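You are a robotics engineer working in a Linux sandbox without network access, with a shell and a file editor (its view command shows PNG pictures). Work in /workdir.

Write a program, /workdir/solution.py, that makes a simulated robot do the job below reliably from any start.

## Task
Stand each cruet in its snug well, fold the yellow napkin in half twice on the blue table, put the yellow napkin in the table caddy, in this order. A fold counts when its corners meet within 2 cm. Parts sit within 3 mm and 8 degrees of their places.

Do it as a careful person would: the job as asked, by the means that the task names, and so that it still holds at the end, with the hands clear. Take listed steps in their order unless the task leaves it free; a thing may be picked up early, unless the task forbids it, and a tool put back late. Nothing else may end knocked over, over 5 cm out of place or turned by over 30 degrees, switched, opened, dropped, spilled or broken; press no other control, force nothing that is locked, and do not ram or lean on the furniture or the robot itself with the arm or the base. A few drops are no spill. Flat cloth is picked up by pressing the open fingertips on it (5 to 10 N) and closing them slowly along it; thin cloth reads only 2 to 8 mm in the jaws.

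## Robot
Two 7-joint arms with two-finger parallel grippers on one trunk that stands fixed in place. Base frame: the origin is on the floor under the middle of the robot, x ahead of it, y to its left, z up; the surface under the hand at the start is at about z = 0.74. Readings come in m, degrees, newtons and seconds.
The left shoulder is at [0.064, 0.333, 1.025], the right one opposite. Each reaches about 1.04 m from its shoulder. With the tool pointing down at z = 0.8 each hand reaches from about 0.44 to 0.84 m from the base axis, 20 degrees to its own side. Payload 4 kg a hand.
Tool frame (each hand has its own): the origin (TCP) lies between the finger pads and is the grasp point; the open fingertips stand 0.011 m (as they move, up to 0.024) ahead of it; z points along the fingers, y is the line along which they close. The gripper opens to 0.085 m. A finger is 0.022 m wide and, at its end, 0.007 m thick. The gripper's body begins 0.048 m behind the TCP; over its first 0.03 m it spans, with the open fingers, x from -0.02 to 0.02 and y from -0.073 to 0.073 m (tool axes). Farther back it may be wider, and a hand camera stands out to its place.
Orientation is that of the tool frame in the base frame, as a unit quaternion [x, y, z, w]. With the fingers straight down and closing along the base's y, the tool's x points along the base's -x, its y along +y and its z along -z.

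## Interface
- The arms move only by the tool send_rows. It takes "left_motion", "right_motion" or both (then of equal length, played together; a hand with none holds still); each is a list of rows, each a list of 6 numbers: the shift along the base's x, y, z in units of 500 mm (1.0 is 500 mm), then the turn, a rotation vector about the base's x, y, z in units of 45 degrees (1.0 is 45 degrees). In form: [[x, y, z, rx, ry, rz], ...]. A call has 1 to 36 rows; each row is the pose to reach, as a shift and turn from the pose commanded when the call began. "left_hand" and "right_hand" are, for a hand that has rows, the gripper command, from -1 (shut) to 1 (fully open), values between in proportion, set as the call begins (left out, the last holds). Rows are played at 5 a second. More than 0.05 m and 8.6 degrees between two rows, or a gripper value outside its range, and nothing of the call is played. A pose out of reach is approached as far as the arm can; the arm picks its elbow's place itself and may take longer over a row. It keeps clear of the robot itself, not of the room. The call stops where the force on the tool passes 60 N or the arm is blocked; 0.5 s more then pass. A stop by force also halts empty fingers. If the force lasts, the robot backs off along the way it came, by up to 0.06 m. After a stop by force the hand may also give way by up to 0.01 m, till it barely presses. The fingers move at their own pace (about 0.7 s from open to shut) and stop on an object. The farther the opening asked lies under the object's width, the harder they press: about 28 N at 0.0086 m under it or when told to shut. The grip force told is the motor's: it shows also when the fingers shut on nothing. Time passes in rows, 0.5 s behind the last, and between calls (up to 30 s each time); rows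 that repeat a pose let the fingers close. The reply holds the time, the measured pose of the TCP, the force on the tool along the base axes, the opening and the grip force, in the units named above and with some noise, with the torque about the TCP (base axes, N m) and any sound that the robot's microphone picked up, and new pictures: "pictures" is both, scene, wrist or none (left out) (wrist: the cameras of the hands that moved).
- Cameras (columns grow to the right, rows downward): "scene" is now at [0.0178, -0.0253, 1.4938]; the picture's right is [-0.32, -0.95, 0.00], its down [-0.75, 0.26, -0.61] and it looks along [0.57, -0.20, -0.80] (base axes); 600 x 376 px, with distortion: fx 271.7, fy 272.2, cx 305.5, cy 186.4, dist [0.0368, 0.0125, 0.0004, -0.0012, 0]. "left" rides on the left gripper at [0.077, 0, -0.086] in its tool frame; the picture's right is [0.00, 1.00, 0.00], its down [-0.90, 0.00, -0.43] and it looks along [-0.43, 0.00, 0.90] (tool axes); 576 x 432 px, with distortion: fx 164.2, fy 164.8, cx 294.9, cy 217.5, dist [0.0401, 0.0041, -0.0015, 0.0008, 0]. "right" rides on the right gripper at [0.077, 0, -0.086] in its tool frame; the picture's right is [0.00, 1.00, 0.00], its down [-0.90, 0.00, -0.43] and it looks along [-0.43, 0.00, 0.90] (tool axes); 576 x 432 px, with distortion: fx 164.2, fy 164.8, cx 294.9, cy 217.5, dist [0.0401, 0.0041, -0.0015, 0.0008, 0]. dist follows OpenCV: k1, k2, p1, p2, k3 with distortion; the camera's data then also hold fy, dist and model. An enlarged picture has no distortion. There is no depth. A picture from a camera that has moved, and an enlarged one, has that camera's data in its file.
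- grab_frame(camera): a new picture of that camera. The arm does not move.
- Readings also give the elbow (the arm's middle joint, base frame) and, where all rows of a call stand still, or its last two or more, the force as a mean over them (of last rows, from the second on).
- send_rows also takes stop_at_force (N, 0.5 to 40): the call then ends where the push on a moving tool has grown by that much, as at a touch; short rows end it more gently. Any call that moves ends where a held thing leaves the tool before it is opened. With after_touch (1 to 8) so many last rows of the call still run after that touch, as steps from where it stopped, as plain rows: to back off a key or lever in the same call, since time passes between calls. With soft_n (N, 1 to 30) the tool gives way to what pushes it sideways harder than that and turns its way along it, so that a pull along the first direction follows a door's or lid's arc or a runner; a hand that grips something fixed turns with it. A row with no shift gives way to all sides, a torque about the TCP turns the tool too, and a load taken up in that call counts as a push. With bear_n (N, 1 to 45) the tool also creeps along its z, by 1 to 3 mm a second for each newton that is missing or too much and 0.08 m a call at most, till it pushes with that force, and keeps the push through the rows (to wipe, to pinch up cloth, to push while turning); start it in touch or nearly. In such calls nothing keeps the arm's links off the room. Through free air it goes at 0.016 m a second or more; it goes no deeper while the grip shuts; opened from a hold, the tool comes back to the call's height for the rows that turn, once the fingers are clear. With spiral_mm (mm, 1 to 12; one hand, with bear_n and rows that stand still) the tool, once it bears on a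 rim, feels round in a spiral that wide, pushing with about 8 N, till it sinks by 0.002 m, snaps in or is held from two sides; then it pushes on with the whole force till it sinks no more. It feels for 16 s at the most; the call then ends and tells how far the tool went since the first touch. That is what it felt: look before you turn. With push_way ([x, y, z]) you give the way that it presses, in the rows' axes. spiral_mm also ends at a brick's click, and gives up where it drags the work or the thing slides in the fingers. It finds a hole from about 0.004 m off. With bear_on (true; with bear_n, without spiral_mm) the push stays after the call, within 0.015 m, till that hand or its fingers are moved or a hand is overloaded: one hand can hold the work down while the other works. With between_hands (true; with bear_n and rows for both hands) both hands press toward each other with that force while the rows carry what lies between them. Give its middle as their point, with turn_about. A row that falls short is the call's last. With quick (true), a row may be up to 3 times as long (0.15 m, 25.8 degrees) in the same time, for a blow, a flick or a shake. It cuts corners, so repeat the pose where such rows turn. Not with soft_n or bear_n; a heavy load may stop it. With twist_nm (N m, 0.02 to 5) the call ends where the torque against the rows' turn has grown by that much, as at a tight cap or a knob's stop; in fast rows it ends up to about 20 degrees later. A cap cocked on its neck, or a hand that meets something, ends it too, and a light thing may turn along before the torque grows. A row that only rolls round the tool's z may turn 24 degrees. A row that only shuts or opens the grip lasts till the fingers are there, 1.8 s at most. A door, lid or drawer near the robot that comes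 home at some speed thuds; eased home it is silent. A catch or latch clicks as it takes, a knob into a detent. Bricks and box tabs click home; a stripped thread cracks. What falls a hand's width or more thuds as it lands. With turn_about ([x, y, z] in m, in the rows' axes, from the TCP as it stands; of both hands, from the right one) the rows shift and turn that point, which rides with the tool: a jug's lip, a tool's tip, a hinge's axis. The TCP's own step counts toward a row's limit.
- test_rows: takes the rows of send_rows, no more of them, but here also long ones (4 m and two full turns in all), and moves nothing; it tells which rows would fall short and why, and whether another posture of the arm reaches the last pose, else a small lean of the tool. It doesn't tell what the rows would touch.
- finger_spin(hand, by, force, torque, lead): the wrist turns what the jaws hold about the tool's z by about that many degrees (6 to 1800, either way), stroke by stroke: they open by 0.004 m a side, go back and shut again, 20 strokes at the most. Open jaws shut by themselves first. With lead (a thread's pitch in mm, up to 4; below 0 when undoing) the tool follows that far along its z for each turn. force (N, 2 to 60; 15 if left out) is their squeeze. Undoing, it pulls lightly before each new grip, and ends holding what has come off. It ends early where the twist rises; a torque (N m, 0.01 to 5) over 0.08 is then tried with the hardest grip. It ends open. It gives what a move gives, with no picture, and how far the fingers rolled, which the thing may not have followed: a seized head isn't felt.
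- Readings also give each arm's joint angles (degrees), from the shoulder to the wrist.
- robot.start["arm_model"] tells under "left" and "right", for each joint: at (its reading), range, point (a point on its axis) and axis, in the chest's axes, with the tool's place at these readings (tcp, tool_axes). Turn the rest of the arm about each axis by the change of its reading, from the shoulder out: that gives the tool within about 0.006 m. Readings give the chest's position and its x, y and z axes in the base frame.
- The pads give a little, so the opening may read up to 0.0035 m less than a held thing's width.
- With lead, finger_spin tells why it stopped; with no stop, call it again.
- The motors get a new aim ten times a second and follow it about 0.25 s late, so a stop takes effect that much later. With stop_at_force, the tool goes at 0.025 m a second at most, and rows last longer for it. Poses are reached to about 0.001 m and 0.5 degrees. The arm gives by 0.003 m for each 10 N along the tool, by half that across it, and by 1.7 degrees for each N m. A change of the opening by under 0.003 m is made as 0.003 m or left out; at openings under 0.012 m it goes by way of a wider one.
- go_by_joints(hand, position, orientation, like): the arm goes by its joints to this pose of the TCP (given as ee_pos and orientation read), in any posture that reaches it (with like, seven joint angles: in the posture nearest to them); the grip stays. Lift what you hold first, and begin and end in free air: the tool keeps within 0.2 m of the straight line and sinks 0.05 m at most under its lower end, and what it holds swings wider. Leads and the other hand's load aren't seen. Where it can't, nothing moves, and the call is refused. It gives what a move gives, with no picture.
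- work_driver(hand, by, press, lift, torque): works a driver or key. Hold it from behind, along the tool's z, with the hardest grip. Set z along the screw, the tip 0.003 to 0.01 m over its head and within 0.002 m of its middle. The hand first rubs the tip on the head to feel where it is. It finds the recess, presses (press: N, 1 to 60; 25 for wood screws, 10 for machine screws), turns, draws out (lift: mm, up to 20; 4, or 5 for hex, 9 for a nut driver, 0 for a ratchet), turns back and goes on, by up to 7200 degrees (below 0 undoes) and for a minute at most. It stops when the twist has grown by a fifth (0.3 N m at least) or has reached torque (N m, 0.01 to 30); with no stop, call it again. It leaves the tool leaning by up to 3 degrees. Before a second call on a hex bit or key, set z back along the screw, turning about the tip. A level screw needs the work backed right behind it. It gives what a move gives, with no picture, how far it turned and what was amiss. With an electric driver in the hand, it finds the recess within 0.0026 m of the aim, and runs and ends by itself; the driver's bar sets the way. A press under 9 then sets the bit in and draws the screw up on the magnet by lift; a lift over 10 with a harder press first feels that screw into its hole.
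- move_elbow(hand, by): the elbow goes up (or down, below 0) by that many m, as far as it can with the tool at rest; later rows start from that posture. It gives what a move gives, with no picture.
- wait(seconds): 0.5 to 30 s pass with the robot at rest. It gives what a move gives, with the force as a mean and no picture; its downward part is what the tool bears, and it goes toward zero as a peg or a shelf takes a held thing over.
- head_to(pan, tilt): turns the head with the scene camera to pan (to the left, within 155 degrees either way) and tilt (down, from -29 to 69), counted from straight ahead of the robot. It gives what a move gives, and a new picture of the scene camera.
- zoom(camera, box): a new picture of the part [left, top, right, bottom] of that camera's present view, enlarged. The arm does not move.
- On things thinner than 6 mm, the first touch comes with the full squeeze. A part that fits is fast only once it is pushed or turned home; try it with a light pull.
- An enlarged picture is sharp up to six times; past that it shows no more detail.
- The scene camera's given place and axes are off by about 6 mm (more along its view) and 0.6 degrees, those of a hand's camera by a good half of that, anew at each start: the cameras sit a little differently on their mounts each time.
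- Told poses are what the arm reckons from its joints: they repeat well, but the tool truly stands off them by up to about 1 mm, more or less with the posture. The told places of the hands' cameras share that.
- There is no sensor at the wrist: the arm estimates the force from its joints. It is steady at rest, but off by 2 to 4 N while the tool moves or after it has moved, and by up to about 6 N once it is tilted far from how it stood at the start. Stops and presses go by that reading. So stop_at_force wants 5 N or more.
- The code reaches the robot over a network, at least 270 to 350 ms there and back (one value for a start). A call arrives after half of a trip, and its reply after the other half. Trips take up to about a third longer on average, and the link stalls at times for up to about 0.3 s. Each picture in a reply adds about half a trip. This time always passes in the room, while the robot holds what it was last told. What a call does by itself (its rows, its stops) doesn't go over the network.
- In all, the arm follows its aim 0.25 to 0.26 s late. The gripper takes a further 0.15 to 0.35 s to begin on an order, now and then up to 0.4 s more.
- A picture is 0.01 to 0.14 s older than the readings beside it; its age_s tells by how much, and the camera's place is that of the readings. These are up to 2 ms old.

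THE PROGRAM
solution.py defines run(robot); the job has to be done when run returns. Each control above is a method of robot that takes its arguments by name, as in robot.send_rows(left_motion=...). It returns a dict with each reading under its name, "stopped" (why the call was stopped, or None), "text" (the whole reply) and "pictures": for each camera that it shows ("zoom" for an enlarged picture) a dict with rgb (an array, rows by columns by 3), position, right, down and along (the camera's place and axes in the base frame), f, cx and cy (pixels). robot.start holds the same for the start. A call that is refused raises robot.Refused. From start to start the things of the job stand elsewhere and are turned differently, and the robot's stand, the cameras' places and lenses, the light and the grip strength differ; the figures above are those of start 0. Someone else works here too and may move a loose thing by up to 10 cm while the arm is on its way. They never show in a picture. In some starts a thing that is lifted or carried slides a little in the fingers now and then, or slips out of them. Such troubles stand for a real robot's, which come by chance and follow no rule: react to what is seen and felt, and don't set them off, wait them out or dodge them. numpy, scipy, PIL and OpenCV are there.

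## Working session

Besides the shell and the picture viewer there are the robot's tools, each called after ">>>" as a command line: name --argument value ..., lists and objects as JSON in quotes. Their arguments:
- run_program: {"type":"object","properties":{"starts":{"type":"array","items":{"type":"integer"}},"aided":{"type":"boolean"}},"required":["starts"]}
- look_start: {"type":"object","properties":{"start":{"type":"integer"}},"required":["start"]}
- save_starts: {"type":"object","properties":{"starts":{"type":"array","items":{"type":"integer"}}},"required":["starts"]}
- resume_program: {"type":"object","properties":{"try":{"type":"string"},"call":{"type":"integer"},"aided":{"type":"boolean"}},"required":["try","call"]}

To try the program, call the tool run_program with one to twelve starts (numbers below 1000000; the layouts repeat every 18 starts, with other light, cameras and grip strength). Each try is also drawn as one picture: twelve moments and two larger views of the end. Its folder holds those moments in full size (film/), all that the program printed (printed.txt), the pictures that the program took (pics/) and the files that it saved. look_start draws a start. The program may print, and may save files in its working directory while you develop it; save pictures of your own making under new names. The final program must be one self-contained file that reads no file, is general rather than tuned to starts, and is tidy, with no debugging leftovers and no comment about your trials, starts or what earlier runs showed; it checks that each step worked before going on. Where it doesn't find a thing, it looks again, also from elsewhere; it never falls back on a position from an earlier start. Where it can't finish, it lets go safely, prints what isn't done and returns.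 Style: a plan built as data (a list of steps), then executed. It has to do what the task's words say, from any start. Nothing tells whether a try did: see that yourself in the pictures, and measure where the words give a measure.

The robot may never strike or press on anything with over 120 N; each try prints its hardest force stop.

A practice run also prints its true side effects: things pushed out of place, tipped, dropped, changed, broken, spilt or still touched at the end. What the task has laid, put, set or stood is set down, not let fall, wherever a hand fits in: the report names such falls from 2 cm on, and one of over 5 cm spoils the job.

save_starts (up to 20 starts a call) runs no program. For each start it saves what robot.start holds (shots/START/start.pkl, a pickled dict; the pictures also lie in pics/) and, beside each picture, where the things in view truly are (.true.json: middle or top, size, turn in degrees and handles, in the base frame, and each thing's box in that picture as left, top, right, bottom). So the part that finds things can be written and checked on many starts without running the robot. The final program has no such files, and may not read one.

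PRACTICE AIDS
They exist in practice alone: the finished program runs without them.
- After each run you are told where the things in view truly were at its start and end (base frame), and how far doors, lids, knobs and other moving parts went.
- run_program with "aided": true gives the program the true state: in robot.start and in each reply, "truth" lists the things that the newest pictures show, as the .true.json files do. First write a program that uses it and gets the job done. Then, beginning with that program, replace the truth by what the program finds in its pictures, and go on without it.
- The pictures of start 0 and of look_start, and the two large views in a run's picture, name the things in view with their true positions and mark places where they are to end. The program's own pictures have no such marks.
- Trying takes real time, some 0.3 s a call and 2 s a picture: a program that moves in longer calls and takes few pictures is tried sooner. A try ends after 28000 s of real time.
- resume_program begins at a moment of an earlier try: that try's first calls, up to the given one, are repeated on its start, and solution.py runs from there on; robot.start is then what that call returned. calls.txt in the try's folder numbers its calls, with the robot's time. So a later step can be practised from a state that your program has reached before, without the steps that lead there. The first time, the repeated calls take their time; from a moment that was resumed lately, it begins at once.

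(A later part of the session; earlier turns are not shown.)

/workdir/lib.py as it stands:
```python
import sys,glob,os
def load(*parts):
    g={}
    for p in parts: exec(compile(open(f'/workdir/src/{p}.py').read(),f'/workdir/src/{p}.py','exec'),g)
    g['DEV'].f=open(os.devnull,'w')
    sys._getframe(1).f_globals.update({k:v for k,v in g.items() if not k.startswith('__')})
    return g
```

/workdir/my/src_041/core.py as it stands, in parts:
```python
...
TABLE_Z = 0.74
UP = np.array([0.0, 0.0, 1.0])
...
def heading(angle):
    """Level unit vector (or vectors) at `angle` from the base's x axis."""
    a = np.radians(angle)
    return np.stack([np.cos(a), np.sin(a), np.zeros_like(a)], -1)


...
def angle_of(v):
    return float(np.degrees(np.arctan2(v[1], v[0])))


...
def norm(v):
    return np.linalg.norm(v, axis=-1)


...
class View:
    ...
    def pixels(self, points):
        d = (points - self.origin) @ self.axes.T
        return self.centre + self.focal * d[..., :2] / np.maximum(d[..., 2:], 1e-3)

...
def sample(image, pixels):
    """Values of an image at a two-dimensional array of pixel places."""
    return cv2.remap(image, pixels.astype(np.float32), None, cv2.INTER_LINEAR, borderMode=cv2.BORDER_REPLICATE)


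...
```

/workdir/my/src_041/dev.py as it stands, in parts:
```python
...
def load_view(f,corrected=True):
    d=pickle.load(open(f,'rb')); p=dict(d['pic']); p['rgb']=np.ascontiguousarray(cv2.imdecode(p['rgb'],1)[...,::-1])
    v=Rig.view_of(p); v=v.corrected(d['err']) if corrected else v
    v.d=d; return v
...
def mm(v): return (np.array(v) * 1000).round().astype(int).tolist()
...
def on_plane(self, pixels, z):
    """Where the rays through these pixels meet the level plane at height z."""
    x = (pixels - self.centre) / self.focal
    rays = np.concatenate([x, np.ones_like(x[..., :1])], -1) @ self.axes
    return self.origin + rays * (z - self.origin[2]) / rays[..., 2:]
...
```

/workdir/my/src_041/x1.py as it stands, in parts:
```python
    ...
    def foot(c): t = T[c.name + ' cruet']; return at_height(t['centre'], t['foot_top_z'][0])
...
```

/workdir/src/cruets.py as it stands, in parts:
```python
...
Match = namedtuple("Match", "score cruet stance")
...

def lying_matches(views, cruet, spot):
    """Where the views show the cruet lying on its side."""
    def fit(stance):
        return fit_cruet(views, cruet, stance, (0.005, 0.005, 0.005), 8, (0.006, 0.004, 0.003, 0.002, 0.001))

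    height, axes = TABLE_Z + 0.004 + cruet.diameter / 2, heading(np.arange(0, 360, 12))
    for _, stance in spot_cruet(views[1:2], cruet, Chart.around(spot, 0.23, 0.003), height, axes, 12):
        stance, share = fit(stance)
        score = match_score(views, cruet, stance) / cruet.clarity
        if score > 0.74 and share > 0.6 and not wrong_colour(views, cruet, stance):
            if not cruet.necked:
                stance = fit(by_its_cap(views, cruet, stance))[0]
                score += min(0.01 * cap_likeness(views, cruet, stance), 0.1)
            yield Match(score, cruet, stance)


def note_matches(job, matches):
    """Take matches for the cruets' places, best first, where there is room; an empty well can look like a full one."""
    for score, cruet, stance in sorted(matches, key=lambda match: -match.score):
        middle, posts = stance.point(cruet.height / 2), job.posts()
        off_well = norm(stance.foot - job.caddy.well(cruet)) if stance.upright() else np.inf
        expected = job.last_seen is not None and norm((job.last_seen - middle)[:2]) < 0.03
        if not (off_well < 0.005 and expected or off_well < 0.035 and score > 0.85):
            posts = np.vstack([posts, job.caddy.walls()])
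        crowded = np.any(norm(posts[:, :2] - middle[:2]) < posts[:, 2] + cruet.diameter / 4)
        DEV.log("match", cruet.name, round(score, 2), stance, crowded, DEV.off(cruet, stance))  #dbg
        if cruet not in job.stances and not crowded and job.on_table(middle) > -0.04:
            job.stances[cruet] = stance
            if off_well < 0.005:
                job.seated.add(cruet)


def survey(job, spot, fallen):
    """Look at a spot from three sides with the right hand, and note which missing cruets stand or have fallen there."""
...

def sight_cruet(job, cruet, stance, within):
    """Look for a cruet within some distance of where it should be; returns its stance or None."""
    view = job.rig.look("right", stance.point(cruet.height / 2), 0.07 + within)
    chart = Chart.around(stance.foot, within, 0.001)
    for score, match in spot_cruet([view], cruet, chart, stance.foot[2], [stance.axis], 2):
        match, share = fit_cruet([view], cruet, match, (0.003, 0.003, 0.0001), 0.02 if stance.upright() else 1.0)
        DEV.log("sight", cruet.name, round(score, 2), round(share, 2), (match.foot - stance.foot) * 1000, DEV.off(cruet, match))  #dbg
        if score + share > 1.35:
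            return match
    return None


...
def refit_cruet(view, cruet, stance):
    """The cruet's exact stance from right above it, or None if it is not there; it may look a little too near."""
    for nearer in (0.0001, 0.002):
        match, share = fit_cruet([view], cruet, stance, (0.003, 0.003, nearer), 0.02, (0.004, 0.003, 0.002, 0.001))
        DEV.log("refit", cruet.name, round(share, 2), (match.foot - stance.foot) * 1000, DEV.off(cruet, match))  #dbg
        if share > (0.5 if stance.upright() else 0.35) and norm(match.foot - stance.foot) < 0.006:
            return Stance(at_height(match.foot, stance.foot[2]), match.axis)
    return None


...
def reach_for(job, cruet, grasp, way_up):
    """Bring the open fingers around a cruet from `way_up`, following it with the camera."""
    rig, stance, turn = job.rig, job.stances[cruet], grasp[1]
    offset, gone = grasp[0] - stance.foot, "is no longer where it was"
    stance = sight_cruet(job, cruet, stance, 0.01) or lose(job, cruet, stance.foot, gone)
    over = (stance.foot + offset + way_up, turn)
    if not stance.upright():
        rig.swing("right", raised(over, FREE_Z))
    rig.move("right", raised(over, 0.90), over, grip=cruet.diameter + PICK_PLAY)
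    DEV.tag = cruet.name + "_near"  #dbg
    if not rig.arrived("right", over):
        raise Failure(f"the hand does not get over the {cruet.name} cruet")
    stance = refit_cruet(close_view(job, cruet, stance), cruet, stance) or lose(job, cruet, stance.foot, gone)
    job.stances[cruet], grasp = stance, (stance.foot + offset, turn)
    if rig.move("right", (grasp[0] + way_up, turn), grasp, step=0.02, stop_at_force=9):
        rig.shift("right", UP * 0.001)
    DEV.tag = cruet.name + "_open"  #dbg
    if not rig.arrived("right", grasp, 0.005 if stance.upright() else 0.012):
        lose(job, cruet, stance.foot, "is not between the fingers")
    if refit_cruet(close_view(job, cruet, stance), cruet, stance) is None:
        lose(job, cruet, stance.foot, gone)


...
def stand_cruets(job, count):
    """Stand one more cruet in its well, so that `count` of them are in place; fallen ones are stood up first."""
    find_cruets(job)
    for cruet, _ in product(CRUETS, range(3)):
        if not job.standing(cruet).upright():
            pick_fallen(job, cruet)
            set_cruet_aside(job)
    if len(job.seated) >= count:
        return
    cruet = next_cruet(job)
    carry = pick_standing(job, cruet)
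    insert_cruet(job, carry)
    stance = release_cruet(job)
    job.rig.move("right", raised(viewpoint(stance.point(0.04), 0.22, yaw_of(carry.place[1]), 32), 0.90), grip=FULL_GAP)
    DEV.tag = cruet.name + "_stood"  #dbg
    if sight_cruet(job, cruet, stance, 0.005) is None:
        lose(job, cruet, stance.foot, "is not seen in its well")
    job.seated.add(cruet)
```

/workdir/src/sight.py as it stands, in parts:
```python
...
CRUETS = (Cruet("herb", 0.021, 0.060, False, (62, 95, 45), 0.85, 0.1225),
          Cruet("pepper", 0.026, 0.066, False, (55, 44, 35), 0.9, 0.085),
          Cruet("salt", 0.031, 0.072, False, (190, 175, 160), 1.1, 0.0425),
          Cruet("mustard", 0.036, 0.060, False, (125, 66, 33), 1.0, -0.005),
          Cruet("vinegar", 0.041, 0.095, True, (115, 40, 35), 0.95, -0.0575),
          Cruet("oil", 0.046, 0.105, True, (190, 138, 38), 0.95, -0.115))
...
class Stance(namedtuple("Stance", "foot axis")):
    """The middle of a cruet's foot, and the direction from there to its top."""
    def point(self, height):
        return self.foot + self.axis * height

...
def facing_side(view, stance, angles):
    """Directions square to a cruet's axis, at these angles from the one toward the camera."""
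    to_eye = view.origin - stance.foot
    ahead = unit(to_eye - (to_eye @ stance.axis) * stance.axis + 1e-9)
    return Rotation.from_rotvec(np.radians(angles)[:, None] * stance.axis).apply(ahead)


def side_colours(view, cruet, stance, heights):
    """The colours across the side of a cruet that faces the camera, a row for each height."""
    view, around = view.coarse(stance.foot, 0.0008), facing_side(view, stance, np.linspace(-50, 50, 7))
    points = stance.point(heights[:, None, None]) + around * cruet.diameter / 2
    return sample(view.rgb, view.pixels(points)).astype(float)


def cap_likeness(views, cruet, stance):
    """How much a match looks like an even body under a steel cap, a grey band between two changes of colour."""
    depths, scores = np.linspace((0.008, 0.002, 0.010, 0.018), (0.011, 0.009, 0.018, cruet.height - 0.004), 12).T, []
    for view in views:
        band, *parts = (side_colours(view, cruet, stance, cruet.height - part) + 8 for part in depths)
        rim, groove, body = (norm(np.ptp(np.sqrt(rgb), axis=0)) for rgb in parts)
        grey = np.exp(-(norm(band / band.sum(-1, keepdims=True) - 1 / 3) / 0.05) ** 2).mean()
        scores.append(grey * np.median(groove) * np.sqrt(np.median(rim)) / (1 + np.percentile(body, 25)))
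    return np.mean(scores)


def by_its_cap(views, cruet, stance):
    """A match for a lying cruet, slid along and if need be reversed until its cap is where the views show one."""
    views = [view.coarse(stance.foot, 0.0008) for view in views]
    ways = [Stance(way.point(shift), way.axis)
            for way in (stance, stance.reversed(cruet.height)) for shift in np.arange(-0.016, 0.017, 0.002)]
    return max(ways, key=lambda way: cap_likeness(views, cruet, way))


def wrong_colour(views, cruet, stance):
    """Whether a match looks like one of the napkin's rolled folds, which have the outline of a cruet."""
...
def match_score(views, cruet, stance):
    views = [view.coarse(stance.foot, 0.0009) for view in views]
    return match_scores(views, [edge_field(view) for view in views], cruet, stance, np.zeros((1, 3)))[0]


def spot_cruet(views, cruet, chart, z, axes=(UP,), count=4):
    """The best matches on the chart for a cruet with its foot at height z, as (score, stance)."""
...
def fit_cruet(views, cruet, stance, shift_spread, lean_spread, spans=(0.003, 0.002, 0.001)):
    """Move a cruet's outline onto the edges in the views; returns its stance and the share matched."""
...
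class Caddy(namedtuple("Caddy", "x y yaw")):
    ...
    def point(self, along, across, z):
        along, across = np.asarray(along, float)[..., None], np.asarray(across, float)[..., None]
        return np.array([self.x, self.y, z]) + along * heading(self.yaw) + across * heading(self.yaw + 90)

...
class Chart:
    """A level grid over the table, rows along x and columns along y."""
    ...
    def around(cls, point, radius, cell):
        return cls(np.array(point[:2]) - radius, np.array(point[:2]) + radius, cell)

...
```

View /workdir/my/a.png

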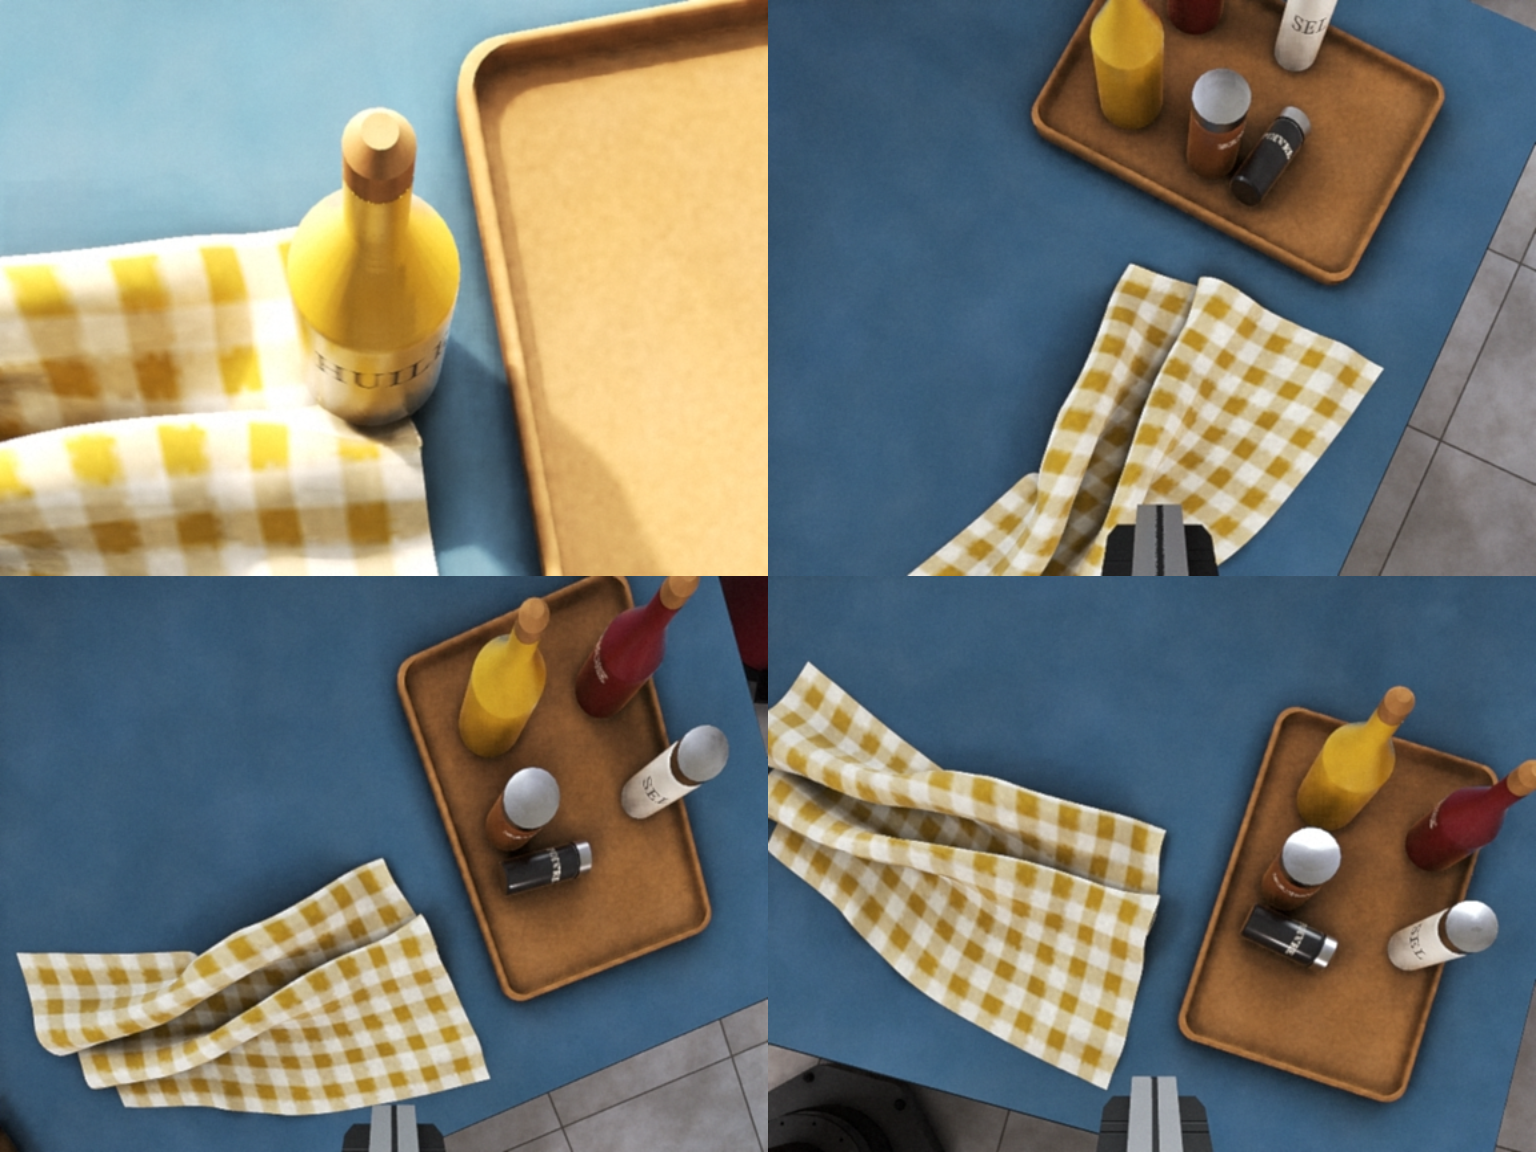

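```bash
cd /workdir && cat > t_lie5.py <<'EOF'
from lib import *
g=load('core','dev','sight','seen','cruets')
by={c.name:c for c in CRUETS}
d,k,n=sys.argv[1],int(sys.argv[2]),sys.argv[3]
c=by[n]; fs=sorted(glob.glob('runs/'+d+'/v*survey.pkl'))[3*k:3*k+3]; views=[load_view(f) for f in fs]
t=[t for t in views[1].d['truth'] if t['name']==n+' cruet'][0]; mid=np.array(t['centre'])
spot=views[1].on_plane(np.array(views[1].rgb.shape[1::-1])/2,0.77)
height, axes = TABLE_Z + 0.004 + c.diameter / 2, heading(np.arange(0, 360, 12))
for i,(s0, stance) in enumerate(spot_cruet(views[1:2], c, Chart.around(spot, 0.23, 0.003), height, axes, 400)):
    near=norm(stance.point(c.height/2)-mid)<0.02
    if i<12 or near:
        f,share=fit_cruet(views, c, stance, (0.005, 0.005, 0.005), 8, (0.006, 0.004, 0.003, 0.002, 0.001))
        print(i,round(s0,2),round(angle_of(stance.axis)),mm(stance.point(c.height/2)-mid),'->',mm(f.point(c.height/2)-mid),round(share,2),round(match_score(views,c,f)/c.clarity,2),wrong_colour(views,c,f),round(cap_likeness(views,c,f),1))
EOF
python t_lie5.py 044_start437 1 pepper | head -40; grep -n "match\|R choice\|R DROPPED\|R FAIL" runs/044_start43[0-6]/log.txt | grep -v "True err\|axis=array(\[[^]]*1\.  *\])" | cut -c1-250 | head -70
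```

```text
0 0.77 96 [11, 260, -2] -> [11, 261, 0] 0.69 0.58 True 0.0
1 0.76 72 [1, 363, -2] -> [1, 365, -4] 0.45 0.42 True 0.4
2 0.74 -96 [-91, 128, -2] -> [-94, 128, -12] 0.81 0.73 True 0.7
3 0.74 -96 [-16, 128, -2] -> [-16, 126, -4] 0.84 0.65 True 0.9
4 0.72 0 [-24, 161, -2] -> [-23, 161, -8] 0.85 0.71 True 0.0
5 0.72 -96 [-106, 128, -2] -> [-107, 128, -11] 0.79 0.69 False 0.7
6 0.71 -96 [-64, 128, -2] -> [-67, 128, -15] 0.81 0.67 True 0.8
7 0.71 -84 [15, -109, -2] -> [15, -107, 3] 0.51 0.5 False 0.1
8 0.71 -84 [-9, 128, -2] -> [-9, 126, -4] 0.76 0.71 True 0.6
9 0.71 -72 [22, -110, -2] -> [21, -106, 4] 0.45 0.59 False 0.1
10 0.71 96 [8, 281, -2] -> [8, 277, 4] 0.69 0.54 True 0.0
11 0.7 -108 [2, -2, -2] -> [1, -3, -7] 0.74 0.64 False 0.9
21 0.67 -96 [-4, -1, -2] -> [-1, -2, -8] 0.73 0.75 False 1.2
84 0.58 -120 [4, 3, -2] -> [1, 10, 9] 0.74 0.55 False 0.2
87 0.58 -84 [-6, -1, -2] -> [-3, -3, -7] 0.71 0.7 False 1.9
146 0.54 -120 [7, 18, -2] -> [7, 23, 10] 0.66 0.54 False 1.4
189 0.52 72 [1, 3, -2] -> [1, 2, -8] 0.7 0.54 False 0.1
245 0.5 84 [0, 2, -2] -> [0, 5, 3] 0.76 0.65 False 0.1
356 0.47 -72 [-5, -2, -2] -> [-4, -2, -5] 0.69 0.59 False 1.5
runs/044_start430/log.txt:66:R DROPPED herb [586, -686, 860]
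runs/044_start430/log.txt:68:R FAIL stand cruet 1 of 6 in its well the herb cruet slipped out of the fingers
runs/044_start430/log.txt:157:R DROPPED salt [715, -625, 890]
runs/044_start430/log.txt:159:R FAIL stand cruet 3 of 6 in its well the salt cruet slipped out of the fingers
runs/044_start430/log.txt:170:match salt 1.11 Stance(foot=array([ 0.7106, -0.5896,  0.766 ]), axis=array([-0.8536, -0.5141, -0.0842])) False err [-0.1  0.9  0.9]
runs/044_start430/log.txt:175:R choice salt lying room [-2] at [677, -612, 777] yaw -153 tilt -30 lean 8 stands at 65 {'name': 'salt cruet', 'centre': [0.68, -0.609, 0.762], 'size': [0.031, 0.031, 0.072], 'yaw': -59.0, 'tilt': 90, 'foot_top_z': [0.74
runs/044_start430/log.txt:188:R FAIL stand cruet 3 of 6 in its well the salt cruet is no longer where it was
runs/044_start430/log.txt:199:match salt 1.14 Stance(foot=array([ 0.7112, -0.5906,  0.7643]), axis=array([-0.8602, -0.5064, -0.0603])) False err [0.3 0.2 0.2]
runs/044_start430/log.txt:203:R choice salt lying room [-2] at [676, -611, 776] yaw -150 tilt -30 lean 0 stands at 63 {'name': 'salt cruet', 'centre': [0.68, -0.609, 0.762], 'size': [0.031, 0.031, 0.072], 'yaw': -59.0, 'tilt': 90, 'foot_top_z': [0.74
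runs/044_start430/log.txt:220:R choice salt held room [22] at [587, -13, 787] yaw 47 tilt 62 lean 0 stands at 62 {'name': 'salt cruet', 'centre': [0.68, -0.61, 0.761], 'size': [0.031, 0.031, 0.072], 'yaw': -60.0, 'tilt': 90, 'foot_top_z': [0.74, 0.78
runs/044_start430/log.txt:305:R DROPPED vinegar [506, -625, 900]
runs/044_start430/log.txt:307:R FAIL stand cruet 5 of 6 in its well the vinegar cruet slipped out of the fingers
runs/044_start430/log.txt:318:match vinegar 1.01 Stance(foot=array([ 0.5293, -0.6147,  0.7667]), axis=array([ 0.3845, -0.9226, -0.0304])) False err [ 0.6 -0.5 -0.7]
runs/044_start430/log.txt:321:R choice vinegar lying room [87] at [543, -648, 773] yaw -67 tilt -20 lean 0 stands at 72 {'name': 'vinegar cruet', 'centre': [0.547, -0.658, 0.766], 'size': [0.041, 0.041, 0.095], 'yaw': -158.0, 'tilt': 90, 'foot_top_z'
runs/044_start430/log.txt:336:R choice vinegar held room [13] at [590, -7, 784] yaw 17 tilt 71 lean 0 stands at 71 {'name': 'vinegar cruet', 'centre': [0.549, -0.657, 0.766], 'size': [0.041, 0.041, 0.095], 'yaw': -157.0, 'tilt': 90, 'foot_top_z': [0.
runs/044_start431/log.txt:90:R DROPPED pepper [524, -684, 890]
runs/044_start431/log.txt:92:R FAIL stand cruet 2 of 6 in its well the pepper cruet slipped out of the fingers
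runs/044_start431/log.txt:103:match pepper 0.91 Stance(foot=array([ 0.5065, -0.6685,  0.7565]), axis=array([0.2328, 0.9528, 0.1951])) False err [ 1.2  1.  -2.1]
runs/044_start431/log.txt:105:R choice pepper lying room [3] at [510, -633, 781] yaw 70 tilt -10 lean 16 stands at 69 {'name': 'pepper cruet', 'centre': [0.513, -0.638, 0.765], 'size': [0.026, 0.026, 0.066], 'yaw': -32.0, 'tilt': 79, 'foot_top_z': [0
runs/044_start431/log.txt:120:R choice pepper held room [18] at [531, -54, 789] yaw 46 tilt 69 lean 0 stands at 69 {'name': 'pepper cruet', 'centre': [0.515, -0.639, 0.765], 'size': [0.026, 0.026, 0.066], 'yaw': -33.0, 'tilt': 79, 'foot_top_z': [0.74
runs/044_start431/log.txt:178:R FAIL stand cruet 3 of 6 in its well the salt cruet has shifted in the fingers
runs/044_start431/log.txt:179:R choice salt held room [48] at [548, -111, 795] yaw 25 tilt 22 lean 0 stands at 22 {'name': 'salt cruet', 'centre': [0.736, -0.077, 0.833], 'size': [0.031, 0.031, 0.072], 'yaw': -1.0, 'tilt': 0, 'foot_top_z': [0.797, 0.
runs/044_start431/log.txt:233:R DROPPED mustard [564, -650, 900]
runs/044_start431/log.txt:235:R FAIL stand cruet 4 of 6 in its well the mustard cruet slipped out of the fingers
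runs/044_start431/log.txt:246:match mustard 0.88 Stance(foot=array([ 0.5732, -0.6131,  0.7573]), axis=array([ 0.0532,  0.9985, -0.0142])) False err [ 1.8  0.9 -1.1]
runs/044_start431/log.txt:250:R choice mustard lying room [53] at [575, -577, 765] yaw 87 tilt -20 lean 0 stands at 71 {'name': 'mustard cruet', 'centre': [0.573, -0.584, 0.758], 'size': [0.036, 0.036, 0.06], 'yaw': 178.0, 'tilt': 90, 'foot_top_z': [
runs/044_start431/log.txt:265:R choice mustard held room [12] at [534, 26, 783] yaw 22 tilt 72 lean 0 stands at 72 {'name': 'mustard cruet', 'centre': [0.575, -0.584, 0.758], 'size': [0.036, 0.036, 0.06], 'yaw': 178.0, 'tilt': 90, 'foot_top_z': [0.73
runs/044_start431/log.txt:291:R FAIL stand cruet 4 of 6 in its well the mustard cruet slipped out of the fingers
runs/044_start431/log.txt:379:R DROPPED oil [648, -626, 860]
runs/044_start431/log.txt:381:R FAIL stand cruet 6 of 6 in its well the oil cruet slipped out of the fingers
runs/044_start431/log.txt:392:match oil 1.06 Stance(foot=array([ 0.6609, -0.5616,  0.761 ]), axis=array([-0.2933,  0.956 ,  0.0062])) False err [ 1.5  0.6 -1.7]
runs/044_start431/log.txt:394:R choice oil lying room [208] at [651, -528, 767] yaw 107 tilt -20 lean 0 stands at 70 {'name': 'oil cruet', 'centre': [0.644, -0.512, 0.763], 'size': [0.046, 0.046, 0.105], 'yaw': -163.0, 'tilt': 90, 'foot_top_z': [0.73
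runs/044_start431/log.txt:409:R choice oil held room [13] at [541, -44, 782] yaw 46 tilt 68 lean 0 stands at 68 {'name': 'oil cruet', 'centre': [0.645, -0.512, 0.763], 'size': [0.046, 0.046, 0.105], 'yaw': -162.0, 'tilt': 90, 'foot_top_z': [0.735, 0.
runs/044_start431/log.txt:412:R FAIL stand cruet 6 of 6 in its well the oil cruet slipped out of the fingers
runs/044_start431/log.txt:423:match oil 1.03 Stance(foot=array([ 0.6727, -0.5904,  0.7613]), axis=array([-0.2399,  0.9708, -0.0056])) False err [ 1.1  0.6 -2. ]
runs/044_start431/log.txt:425:R choice oil lying room [236] at [664, -556, 767] yaw 104 tilt -20 lean 0 stands at 70 {'name': 'oil cruet', 'centre': [0.659, -0.54, 0.763], 'size': [0.046, 0.046, 0.105], 'yaw': -166.0, 'tilt': 90, 'foot_top_z': [0.731
runs/044_start431/log.txt:440:R choice oil held room [16] at [596, -109, 782] yaw 8 tilt 69 lean 0 stands at 69 {'name': 'oil cruet', 'centre': [0.659, -0.539, 0.763], 'size': [0.046, 0.046, 0.105], 'yaw': -166.0, 'tilt': 90, 'foot_top_z': [0.731, 0.
runs/044_start432/log.txt:37:match herb 0.97 Stance(foot=array([ 0.4816, -0.6909,  0.7403]), axis=array([-0., -0.,  1.])) False err [-2.4  0.1  0.3]
runs/044_start432/log.txt:63:R DROPPED herb [486, -675, 860]
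runs/044_start432/log.txt:65:R FAIL stand cruet 1 of 6 in its well the herb cruet slipped out of the fingers
runs/044_start432/log.txt:76:match herb 1.02 Stance(foot=array([ 0.492 , -0.6242,  0.7502]), axis=array([-0.9989,  0.0406, -0.0233])) False err [-2.9  0.  -1.5]
runs/044_start432/log.txt:80:R choice herb lying room [66] at [453, -623, 765] yaw 178 tilt -20 lean 0 stands at 71 {'name': 'herb cruet', 'centre': [0.465, -0.623, 0.751], 'size': [0.021, 0.021, 0.06], 'yaw': 88.0, 'tilt': 90, 'foot_top_z': [0.739, 
runs/044_start432/log.txt:96:R choice herb held room [13] at [572, -47, 786] yaw 14 tilt 72 lean 0 stands at 72 {'name': 'herb cruet', 'centre': [0.465, -0.623, 0.75], 'size': [0.021, 0.021, 0.06], 'yaw': 88.0, 'tilt': 90, 'foot_top_z': [0.739, 0.762
runs/044_start432/log.txt:181:R DROPPED salt [616, -638, 890]
runs/044_start432/log.txt:183:R FAIL stand cruet 3 of 6 in its well the salt cruet slipped out of the fingers
runs/044_start432/log.txt:194:match salt 1.17 Stance(foot=array([ 0.628 , -0.6188,  0.762 ]), axis=array([ 0.0413, -0.9988, -0.0272])) False err [-1.5 -1.8 -0.9]
runs/044_start432/log.txt:200:R choice salt lying room [41] at [628, -657, 774] yaw -85 tilt -20 lean -8 stands at 72 {'name': 'salt cruet', 'centre': [0.631, -0.653, 0.762], 'size': [0.031, 0.031, 0.072], 'yaw': 2.0, 'tilt': 90, 'foot_top_z': [0.741
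runs/044_start432/log.txt:215:R choice salt held room [16] at [522, 24, 785] yaw 22 tilt 71 lean 0 stands at 71 {'name': 'salt cruet', 'centre': [0.631, -0.653, 0.761], 'size': [0.031, 0.031, 0.072], 'yaw': 2.0, 'tilt': 90, 'foot_top_z': [0.74, 0.782
runs/044_start432/log.txt:301:R DROPPED vinegar [728, -608, 900]
runs/044_start432/log.txt:303:R FAIL stand cruet 5 of 6 in its well the vinegar cruet slipped out of the fingers
runs/044_start432/log.txt:328:match vinegar 0.91 Stance(foot=array([ 0.7286, -0.5805,  0.7455]), axis=array([0., 0., 1.])) False err [-1.4  0.5  0. ]
runs/044_start433/log.txt:96:R DROPPED pepper [563, -481, 860]
runs/044_start433/log.txt:98:R FAIL stand cruet 2 of 6 in its well the pepper cruet slipped out of the fingers
runs/044_start433/log.txt:109:match pepper 0.89 Stance(foot=array([ 0.5673, -0.4347,  0.7449]), axis=array([-0.,  0.,  1.])) False err [0.3 0.3 3.9]
runs/044_start433/log.txt:175:R FAIL stand cruet 4 of 6 in its well the mustard cruet is no longer where it was
runs/044_start433/log.txt:205:R DROPPED mustard [606, -137, 860]
runs/044_start433/log.txt:207:R FAIL stand cruet 4 of 6 in its well the mustard cruet slipped out of the fingers
runs/044_start433/log.txt:218:match mustard 0.78 Stance(foot=array([ 0.6018, -0.0438,  0.7639]), axis=array([0.0084, 0.9997, 0.0244])) False err [ 1.   3.2 -0.4]
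runs/044_start433/log.txt:219:R choice mustard lying room [25] at [602, -8, 773] yaw 90 tilt -20 lean 0 stands at 69 {'name': 'mustard cruet', 'centre': [0.601, -0.017, 0.765], 'size': [0.036, 0.036, 0.06], 'yaw': 0.0, 'tilt': 90, 'foot_top_z': [0.74
runs/044_start433/log.txt:234:R choice mustard held room [17] at [606, -26, 784] yaw 14 tilt 68 lean 0 stands at 68 {'name': 'mustard cruet', 'centre': [0.602, -0.017, 0.765], 'size': [0.036, 0.036, 0.06], 'yaw': 0.0, 'tilt': 90, 'foot_top_z': [0.74,
runs/044_start433/log.txt:318:R DROPPED oil [679, -516, 860]
runs/044_start433/log.txt:320:R FAIL stand cruet 6 of 6 in its well the oil cruet slipped out of the fingers
runs/044_start433/log.txt:337:R FAIL stand cruet 6 of 6 in its well the oil cruet is no longer where it was
runs/044_start433/log.txt:354:R FAIL stand cruet 6 of 6 in its well the oil cruet is no longer where it was
runs/044_start433/log.txt:371:R FAIL stand cruet 6 of 6 in its well the oil cruet is no longer where it was
runs/044_start433/log.txt:388:R FAIL stand cruet 6 of 6 in its well the oil cruet is no longer where it was
runs/044_start433/log.txt:405:R FAIL stand cruet 6 of 6 in its well the oil cruet is no longer where it was
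runs/044_start433/log.txt:422:R FAIL stand cruet 6 of 6 in its well the oil cruet is no longer where it was
runs/044_start433/log.txt:439:R FAIL stand cruet 6 of 6 in its well the oil cruet is no longer where it was
runs/044_start434/log.txt:36:match herb 0.99 Stance(foot=array([ 0.5984, -0.7343,  0.7466]), axis=array([-0., -0.,  1.])) False err [ 0.4 -0.3  0.6]
```

```bash
cd /workdir && grep -h "^sight" runs/04[0-4]*/log.txt runs/038*/log.txt | awk '{printf "%s %s %s\n",$2,$3,$4}' | awk '$2+$3<1.55' | sort -k2 -n | head -50 | tr '\n' ';'; echo; grep -n -B3 "no longer where" runs/044_start430/log.txt | cut -c1-220 | head; cat > t_sight.py <<'EOF'
from lib import *
g=load('core','dev','sight','seen','cruets')
c=CRUETS[5]
for f in sorted(glob.glob('runs/044_start433/*oil_hover.pkl'))[1:4]:
    v=load_view(f); st=Stance(np.array([0.6665,-0.4853,0.7454]),UP)
    for score,m in spot_cruet([v],c,Chart.around(st.foot,0.01,0.001),st.foot[2],[UP],2):
        for zs,lean in ((0.0001,0.02),(0.002,0.02),(0.002,2)):
            mm_,share=fit_cruet([v],c,m,(0.003,0.003,zs),lean); print(round(score,2),zs,lean,round(share,2),mm(mm_.foot-st.foot),mm_.axis.round(2))
EOF
python t_sight.py
```

```text
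mustard 0.39 0.53;pepper 0.64 0.67;herb 0.66 0.85;pepper 0.66 0.71;vinegar 0.66 0.7;herb 0.68 0.83;vinegar 0.68 0.7;vinegar 0.68 0.81;vinegar 0.7 0.78;vinegar 0.71 0.8;vinegar 0.72 0.73;vinegar 0.72 0.75;pepper 0.73 0.8;vinegar 0.73 0.72;vinegar 0.74 0.69;vinegar 0.74 0.72;vinegar 0.74 0.77;oil 0.75 0.5;pepper 0.75 0.78;vinegar 0.75 0.6;vinegar 0.75 0.76;pepper 0.76 0.66;vinegar 0.76 0.77;herb 0.77 0.72;oil 0.77 0.47;oil 0.77 0.48;oil 0.77 0.51;oil 0.77 0.55;vinegar 0.77 0.5;oil 0.78 0.54;vinegar 0.78 0.52;vinegar 0.78 0.73;oil 0.79 0.5;vinegar 0.79 0.72;vinegar 0.81 0.68;herb 0.82 0.73;vinegar 0.82 0.68;vinegar 0.84 0.68;vinegar 0.84 0.71;vinegar 0.84 0.71;vinegar 0.86 0.69;salt 1.02 0.41;
185-121 zoom right salt_open
186-refit salt 0.29 [2.0425 0.3336 0.0704] err [-1.1 -2.4  1. ]
187-refit salt 0.47 [-6.3169 -4.2355  7.2764] err [-9.4 -7.   8.2]
188:R FAIL stand cruet 3 of 6 in its well the salt cruet is no longer where it was
0.77 0.0001 0.02 0.5 [-1, 0, 0] [-0. -0.  1.]
0.77 0.002 0.02 0.61 [1, 0, -5] [-0. -0.  1.]
0.77 0.002 2 0.88 [0, 2, -5] [ 0.02 -0.05  1.  ]
0.77 0.0001 0.02 0.48 [-2, 1, 0] [-0. -0.  1.]
0.77 0.002 0.02 0.58 [1, 0, -4] [-0. -0.  1.]
0.77 0.002 2 0.88 [0, 2, -5] [ 0.03 -0.05  1.  ]
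0.78 0.0001 0.02 0.56 [-1, 1, 0] [-0. -0.  1.]
0.78 0.002 0.02 0.59 [1, 0, -5] [-0. -0.  1.]
0.78 0.002 2 0.9 [0, 2, -5] [ 0.03 -0.05  1.  ]
```

```bash
cd /workdir && for f in runs/04[0-4]*/log.txt runs/038*/log.txt; do awk -v f=$f '/zoom/{tag=$4} /^sight/{ if ($3+$4<1.43) {line=f" "tag" "$0; getline; print substr(line,6,150), "=>", substr($0,1,40)} }' $f; done | head -30; cat t_perch.py | head -30
```

```text
043_start420/log.txt pepper_hover sight pepper 0.64 0.67 [-5.186   2.8079  0.0205] err [-5.8  0.2 20. ] => R FAIL stand cruet 2 of 6 in its well th
043_start420/log.txt pepper_fallen sight pepper 0.76 0.66 [-1.5951  0.3074  0.2153] err [-14.7   0.5  -3.8] => 96 go_by_joints t 287.7 {'hand': 'right'
043_start420/log.txt pepper_fallen sight pepper 0.66 0.71 [-0.8403 -5.4365 -0.1295] err [-7.4  9.3 -0. ] => 112 go_by_joints t 324.8 {'hand': 'right
043_start423/log.txt vinegar_stood sight vinegar 0.66 0.7 [ 0.1691 -3.0677 -0.0045] err [ 1.1 -1.9  0.5] => PLAN salt 0.0039 54
044_start433/log.txt mustard_hover sight mustard 0.39 0.53 [ 9.6935 -0.4052  0.0074] err [-18.3   2.2   0.7] => R FAIL stand cruet 4 of 6 in its well th
044_start433/log.txt oil_hover sight oil 0.77 0.47 [-0.6144  1.5794 -0.0778] err [-0.5  1.1  3.9] => R FAIL stand cruet 6 of 6 in its well th
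044_start433/log.txt oil_hover sight oil 0.77 0.55 [-1.7591  0.911  -0.0549] err [-0.8  1.6  3.7] => R FAIL stand cruet 6 of 6 in its well th
044_start433/log.txt oil_hover sight oil 0.77 0.51 [-1.0648  0.5473 -0.0673] err [-0.6  1.4  3.7] => R FAIL stand cruet 6 of 6 in its well th
044_start433/log.txt oil_hover sight oil 0.79 0.5 [-1.3974 -0.3019 -0.0834] err [-1.2  1.1  3.8] => R FAIL stand cruet 6 of 6 in its well th
044_start433/log.txt oil_hover sight oil 0.78 0.54 [-1.1992  0.7538 -0.0625] err [-0.7  1.8  3.6] => R FAIL stand cruet 6 of 6 in its well th
044_start433/log.txt oil_hover sight oil 0.75 0.5 [-1.1129 -0.0855 -0.0959] err [-0.8  1.3  3.8] => R FAIL stand cruet 6 of 6 in its well th
044_start433/log.txt oil_hover sight oil 0.77 0.48 [-1.6616  0.4687 -0.0719] err [-0.9  1.3  3.7] => R FAIL stand cruet 6 of 6 in its well th
038_start378/log.txt vinegar_stood sight vinegar 0.77 0.5 [1.6544 1.665  0.0367] err [0.8 2.6 0.5] => R FAIL stand cruet 5 of 6 in its well th
038_start384/log.txt vinegar_stood sight vinegar 0.78 0.52 [2.4494 0.4059 0.0287] err [2.7 0.5 0.5] => R FAIL stand cruet 5 of 6 in its well th
038_start387/log.txt vinegar_stood sight vinegar 0.75 0.6 [-1.6039  1.6371  0.004 ] err [2.5 1.6 0.5] => 220 send_rows t 578.8 {} right [0.7416, 
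038_start389/log.txt vinegar_stood sight vinegar 0.68 0.7 [ 0.8013 -0.4803  0.0417] err [ 0.1 -0.2  0.5] => PLAN oil 0.0067 30
from lib import *
import json,types
g=load('core','dev','sight','seen','cruets'); g['DEV'].f=sys.stdout
err=load_view('runs/042_start414/v143_oil_stood.pkl').d['err']
def pv(n,d='runs/041_start414'):
    p=json.load(open(f'{d}/pics/{n:03d}_zoom.json')); p['rgb']=np.ascontiguousarray(cv2.imread(f'{d}/pics/{n:03d}_zoom.png')[...,::-1])
    return Rig.view_of(p).corrected(err)
job=Job.__new__(Job)
job.caddy=Caddy(0.61,0.028,268.6); 
print(any(track_caddy(job,pv(180),c) for c in CRUETS[::-1]),job.caddy)
job.table=spot_table(load_view('runs/042_start414/v006_table.pkl'))
for lost,ns in ((CRUETS[5:],(182,185,187)),(CRUETS[4:],(182,185,187)),(CRUETS,(182,185,187))):
    it=iter([pv(n) for n in ns])
    job.rig=types.SimpleNamespace(arms={'right':types.SimpleNamespace(bearing=lambda p:0)},swing=lambda *a:0,look=lambda *a:next(it))
    job.stances={c:Stance(job.caddy.well(c),UP) for c in CRUETS if c not in lost}; job.seated=set(job.stances); job.last_seen=np.array([0.735,0.14,0.747])
    survey(job,job.last_seen,True); print({c.name:(s.foot,c in job.seated) for c,s in job.stances.items() if c in lost})
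```

```bash
cd /workdir && python - <<'EOF'
s=open('src/sight.py').read()
old=s[s.index('def cap_likeness('):s.index('def by_its_cap(')]
new='''def cap_likeness(views, cruet, stance):
    """How much a match shows a steel cap: a grey band, and changes of colour at its rim, its groove and the foot."""
    h, scores = cruet.height, []
    parts = np.linspace((h - 0.011, h - 0.009, h - 0.018, -0.004), (h - 0.008, h - 0.002, h - 0.010, 0.004), 9).T
    for view in views:
        band, *others = (side_colours(view, cruet, stance, heights) + 8 for heights in parts)
        rim, groove, foot = (np.median(norm(np.ptp(np.sqrt(rgb), axis=0))) for rgb in others)
        grey = np.exp(-(norm(band / band.sum(-1, keepdims=True) - 1 / 3) / 0.05) ** 2).mean()
        scores.append(grey * groove * (rim * foot) ** 0.5)
    return np.mean(scores)


'''
s=s.replace(old,new)
open('src/sight.py','w').write(s)
s=open('src/cruets.py').read()
old=s[s.index('def lying_matches('):s.index('def note_matches(')]
new='''def lying_matches(views, cruet, spot):
    """Where the views show the cruet lying on its side."""
    def fit(stance):
        return fit_cruet(views, cruet, stance, (0.005, 0.005, 0.005), 8, (0.006, 0.004, 0.003, 0.002, 0.001))

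    height, axes = TABLE_Z + 0.004 + cruet.diameter / 2, heading(np.arange(0, 360, 12))
    rough = spot_cruet(views[1:2], cruet, Chart.around(spot, 0.23, 0.003), height, axes, 80)
    for stance in [stance for _, stance in rough if not wrong_colour(views, cruet, stance)][:16]:
        stance, share = fit(stance)
        score = match_score(views, cruet, stance) / cruet.clarity
        if score > 0.6 and share > 0.6 and not cruet.necked:
            stance = fit(by_its_cap(views, cruet, stance))[0]
            score += min(0.004 * cap_likeness(views, cruet, stance), 0.15)
        if score > 0.74 and share > 0.6 and not wrong_colour(views, cruet, stance):
            yield Match(score, cruet, stance)


'''
s=s.replace(old,new)
s=s.replace('''def sight_cruet(job, cruet, stance, within):
    """Look for a cruet within some distance of where it should be; returns its stance or None."""''','''def sight_cruet(job, cruet, stance, within, least):
    """Look for a match of at least some merit near where a cruet should be; returns its stance or None."""''')
s=s.replace("if score + share > 1.35:","if score + share > least:")
s=s.replace("sight_cruet(job, cruet, stance, 0.01)","sight_cruet(job, cruet, stance, 0.01, 1.15)")
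s=s.replace("sight_cruet(job, cruet, stance, 0.005)","sight_cruet(job, cruet, stance, 0.005, 1.35)")
s=s.replace('''it may look a little too near."""
    for nearer in (0.0001, 0.002):
        match, share = fit_cruet([view], cruet, stance, (0.003, 0.003, nearer), 0.02, (0.004, 0.003, 0.002, 0.001))''','''it may stand a little askew."""
    for rise, lean in ((0.0001, 0.02), (0.002, 1.0)):
        match, share = fit_cruet([view], cruet, stance, (0.003, 0.003, rise), lean, (0.004, 0.003, 0.002, 0.001))''')
s=s.replace("norm(match.foot - stance.foot) < 0.006:\n            return Stance","norm((match.foot - stance.foot)[:2]) < 0.006:\n            return Stance")
open('src/cruets.py','w').write(s)
EOF
cat > t_lie6.py <<'EOF'
from lib import *
import pickle
g=load('core','dev','sight','seen','cruets')
cases=[]
for d in ['033_start0','033_start2','033_start5','043_start420']+[f'044_start{n}' for n in range(430,438)]:
    fs=sorted(glob.glob('runs/'+d+'/v*survey.pkl')); seen=set()
    for k in range(min(len(fs)//3,8)):
        v=load_view(fs[3*k+1])
        for c in CRUETS[:4]:
            for t in v.d['truth']:
                if t['name']==c.name+' cruet' and 60<t.get('tilt',0)<120:
                    key=(c.name,*np.round(t['centre'][:2],2))
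                    if key not in seen: seen.add(key); cases.append((d,k,c,fs[3*k:3*k+3],np.array(t['centre'])))
part=int(sys.argv[1]); rows=[]
for d,k,c,fs,mid in cases[part::2]:
    views=[load_view(f) for f in fs]; spot=views[1].on_plane(np.array(views[1].rgb.shape[1::-1])/2,0.77)
    ms=sorted(lying_matches(views,c,spot),key=lambda m:-m.score)
    true=[m for m in ms if norm(m.stance.point(c.height/2)-mid)<0.025]; false=[m for m in ms if norm(m.stance.point(c.height/2)-mid)>=0.025]
    F=lambda L:[(round(float(m.score),2),round(angle_of(m.stance.axis)),mm(m.stance.point(c.height/2)-mid),round(float(cap_likeness(views,c,m.stance)))) for m in L]
    print(d,k,c.name,F(true[:3]),'FALSE',F(false[:3]),flush=True)
    if true:
        st=true[0].stance; v=views[1]; hs=np.arange(-0.012,0.085,0.0004); ac=np.arange(-0.025,0.025,0.0004); a=facing_side(v,st,[0,90])
        P=st.point(hs[None,:,None])+ac[:,None,None]*a[1]+np.sqrt(np.maximum((c.diameter/2)**2-ac**2,0))[:,None,None]*a[0]
        im=sample(v.rgb,v.pixels(P)).copy(); im[:,30]=(255,0,0); im[:,30+int(c.height/0.0004)]=(255,0,0); rows.append(im)
cv2.imwrite(f'my/s{part}.png',np.vstack(rows)[...,::-1])
EOF
(python t_lie6.py 0 > my/o0.txt 2>&1 & python t_lie6.py 1 > my/o1.txt 2>&1; wait); cat my/o0.txt my/o1.txt | cut -c1-300; python -c "
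import cv2,numpy as np
a,b=cv2.imread('my/s0.png'),cv2.imread('my/s1.png'); h=max(len(a),len(b)); P=lambda x:np.pad(x,((0,h-len(x)),(0,0),(0,0))); cv2.imwrite('my/a.png',np.hstack([P(a),P(b)]))"
```

```text
033_start0 1 herb [(1.02, 177, [-1, 0, -1], 26), (1.01, 178, [-1, 0, -1], 25), (0.9, 178, [-2, 0, 0], 24)] FALSE []
033_start2 3 mustard [(0.98, 26, [3, 1, -2], 16), (0.98, 26, [3, 1, -2], 16), (0.98, 26, [3, 1, -2], 15)] FALSE []
033_start5 1 pepper [(0.99, 106, [-10, 0, 13], 41), (0.99, 117, [-7, 0, 3], 55), (0.98, 105, [-11, -2, 7], 42)] FALSE []
043_start420 4 salt [(1.25, 37, [0, 0, 0], 47), (1.25, 37, [0, 0, 0], 47), (1.25, 37, [0, 0, 0], 47)] FALSE [(0.97, 11, [61, -136, 5], 55)]
044_start431 1 pepper [(1.04, 76, [1, 1, -2], 39), (1.03, 76, [1, 1, -2], 40), (1.03, 76, [1, 1, -2], 39)] FALSE []
044_start432 1 herb [(1.14, 178, [-3, 0, -2], 41), (1.13, 178, [-3, 0, -1], 41), (1.13, 178, [-3, 0, -2], 40)] FALSE []
044_start433 3 mustard [(0.89, 89, [1, 3, 0], 26), (0.85, 90, [1, 3, -1], 26)] FALSE []
044_start434 2 salt [(0.94, 89, [1, 2, 1], 15), (0.94, 89, [1, 2, 1], 15), (0.92, 89, [1, 2, 1], 15)] FALSE []
044_start437 1 pepper [(0.81, -98, [3, 16, -4], 15)] FALSE []
033_start2 2 salt [(1.2, 176, [0, 0, -2], 43), (1.18, 176, [0, 0, -2], 43), (1.18, 176, [0, 0, -2], 44)] FALSE []
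033_start2 4 mustard [(0.96, 161, [1, 1, -1], 20), (0.93, 161, [2, 1, -2], 20), (0.89, 161, [2, 1, -2], 20)] FALSE []
043_start420 1 pepper [(0.96, 38, [1, 1, -6], 30)] FALSE [(1.07, -38, [-1, -123, 6], 40), (1.05, 140, [56, -131, -5], 58), (1.05, -134, [16, -125, 4], 44)]
044_start430 2 salt [(1.16, -149, [0, 1, 1], 55), (1.16, -149, [0, 1, 1], 55), (1.16, -149, [0, 1, 1], 54)] FALSE []
044_start431 2 mustard [(0.95, 87, [2, 1, -1], 42), (0.95, 87, [2, 1, -1], 42), (0.92, 87, [2, 1, -1], 42)] FALSE []
044_start432 2 salt [(1.22, -88, [-1, -2, -1], 46), (1.22, -88, [-1, -2, -1], 47), (1.22, -88, [-2, -2, -1], 47)] FALSE []
044_start434 1 herb [(1.2, 19, [1, 1, 1], 43), (1.2, 19, [1, 1, 1], 43), (1.14, 19, [1, 1, 1], 42)] FALSE []
044_start435 1 pepper [(0.87, 127, [0, 0, -1], 57), (0.85, 127, [0, 0, 0], 58), (0.85, 127, [0, 0, 0], 58)] FALSE []
```

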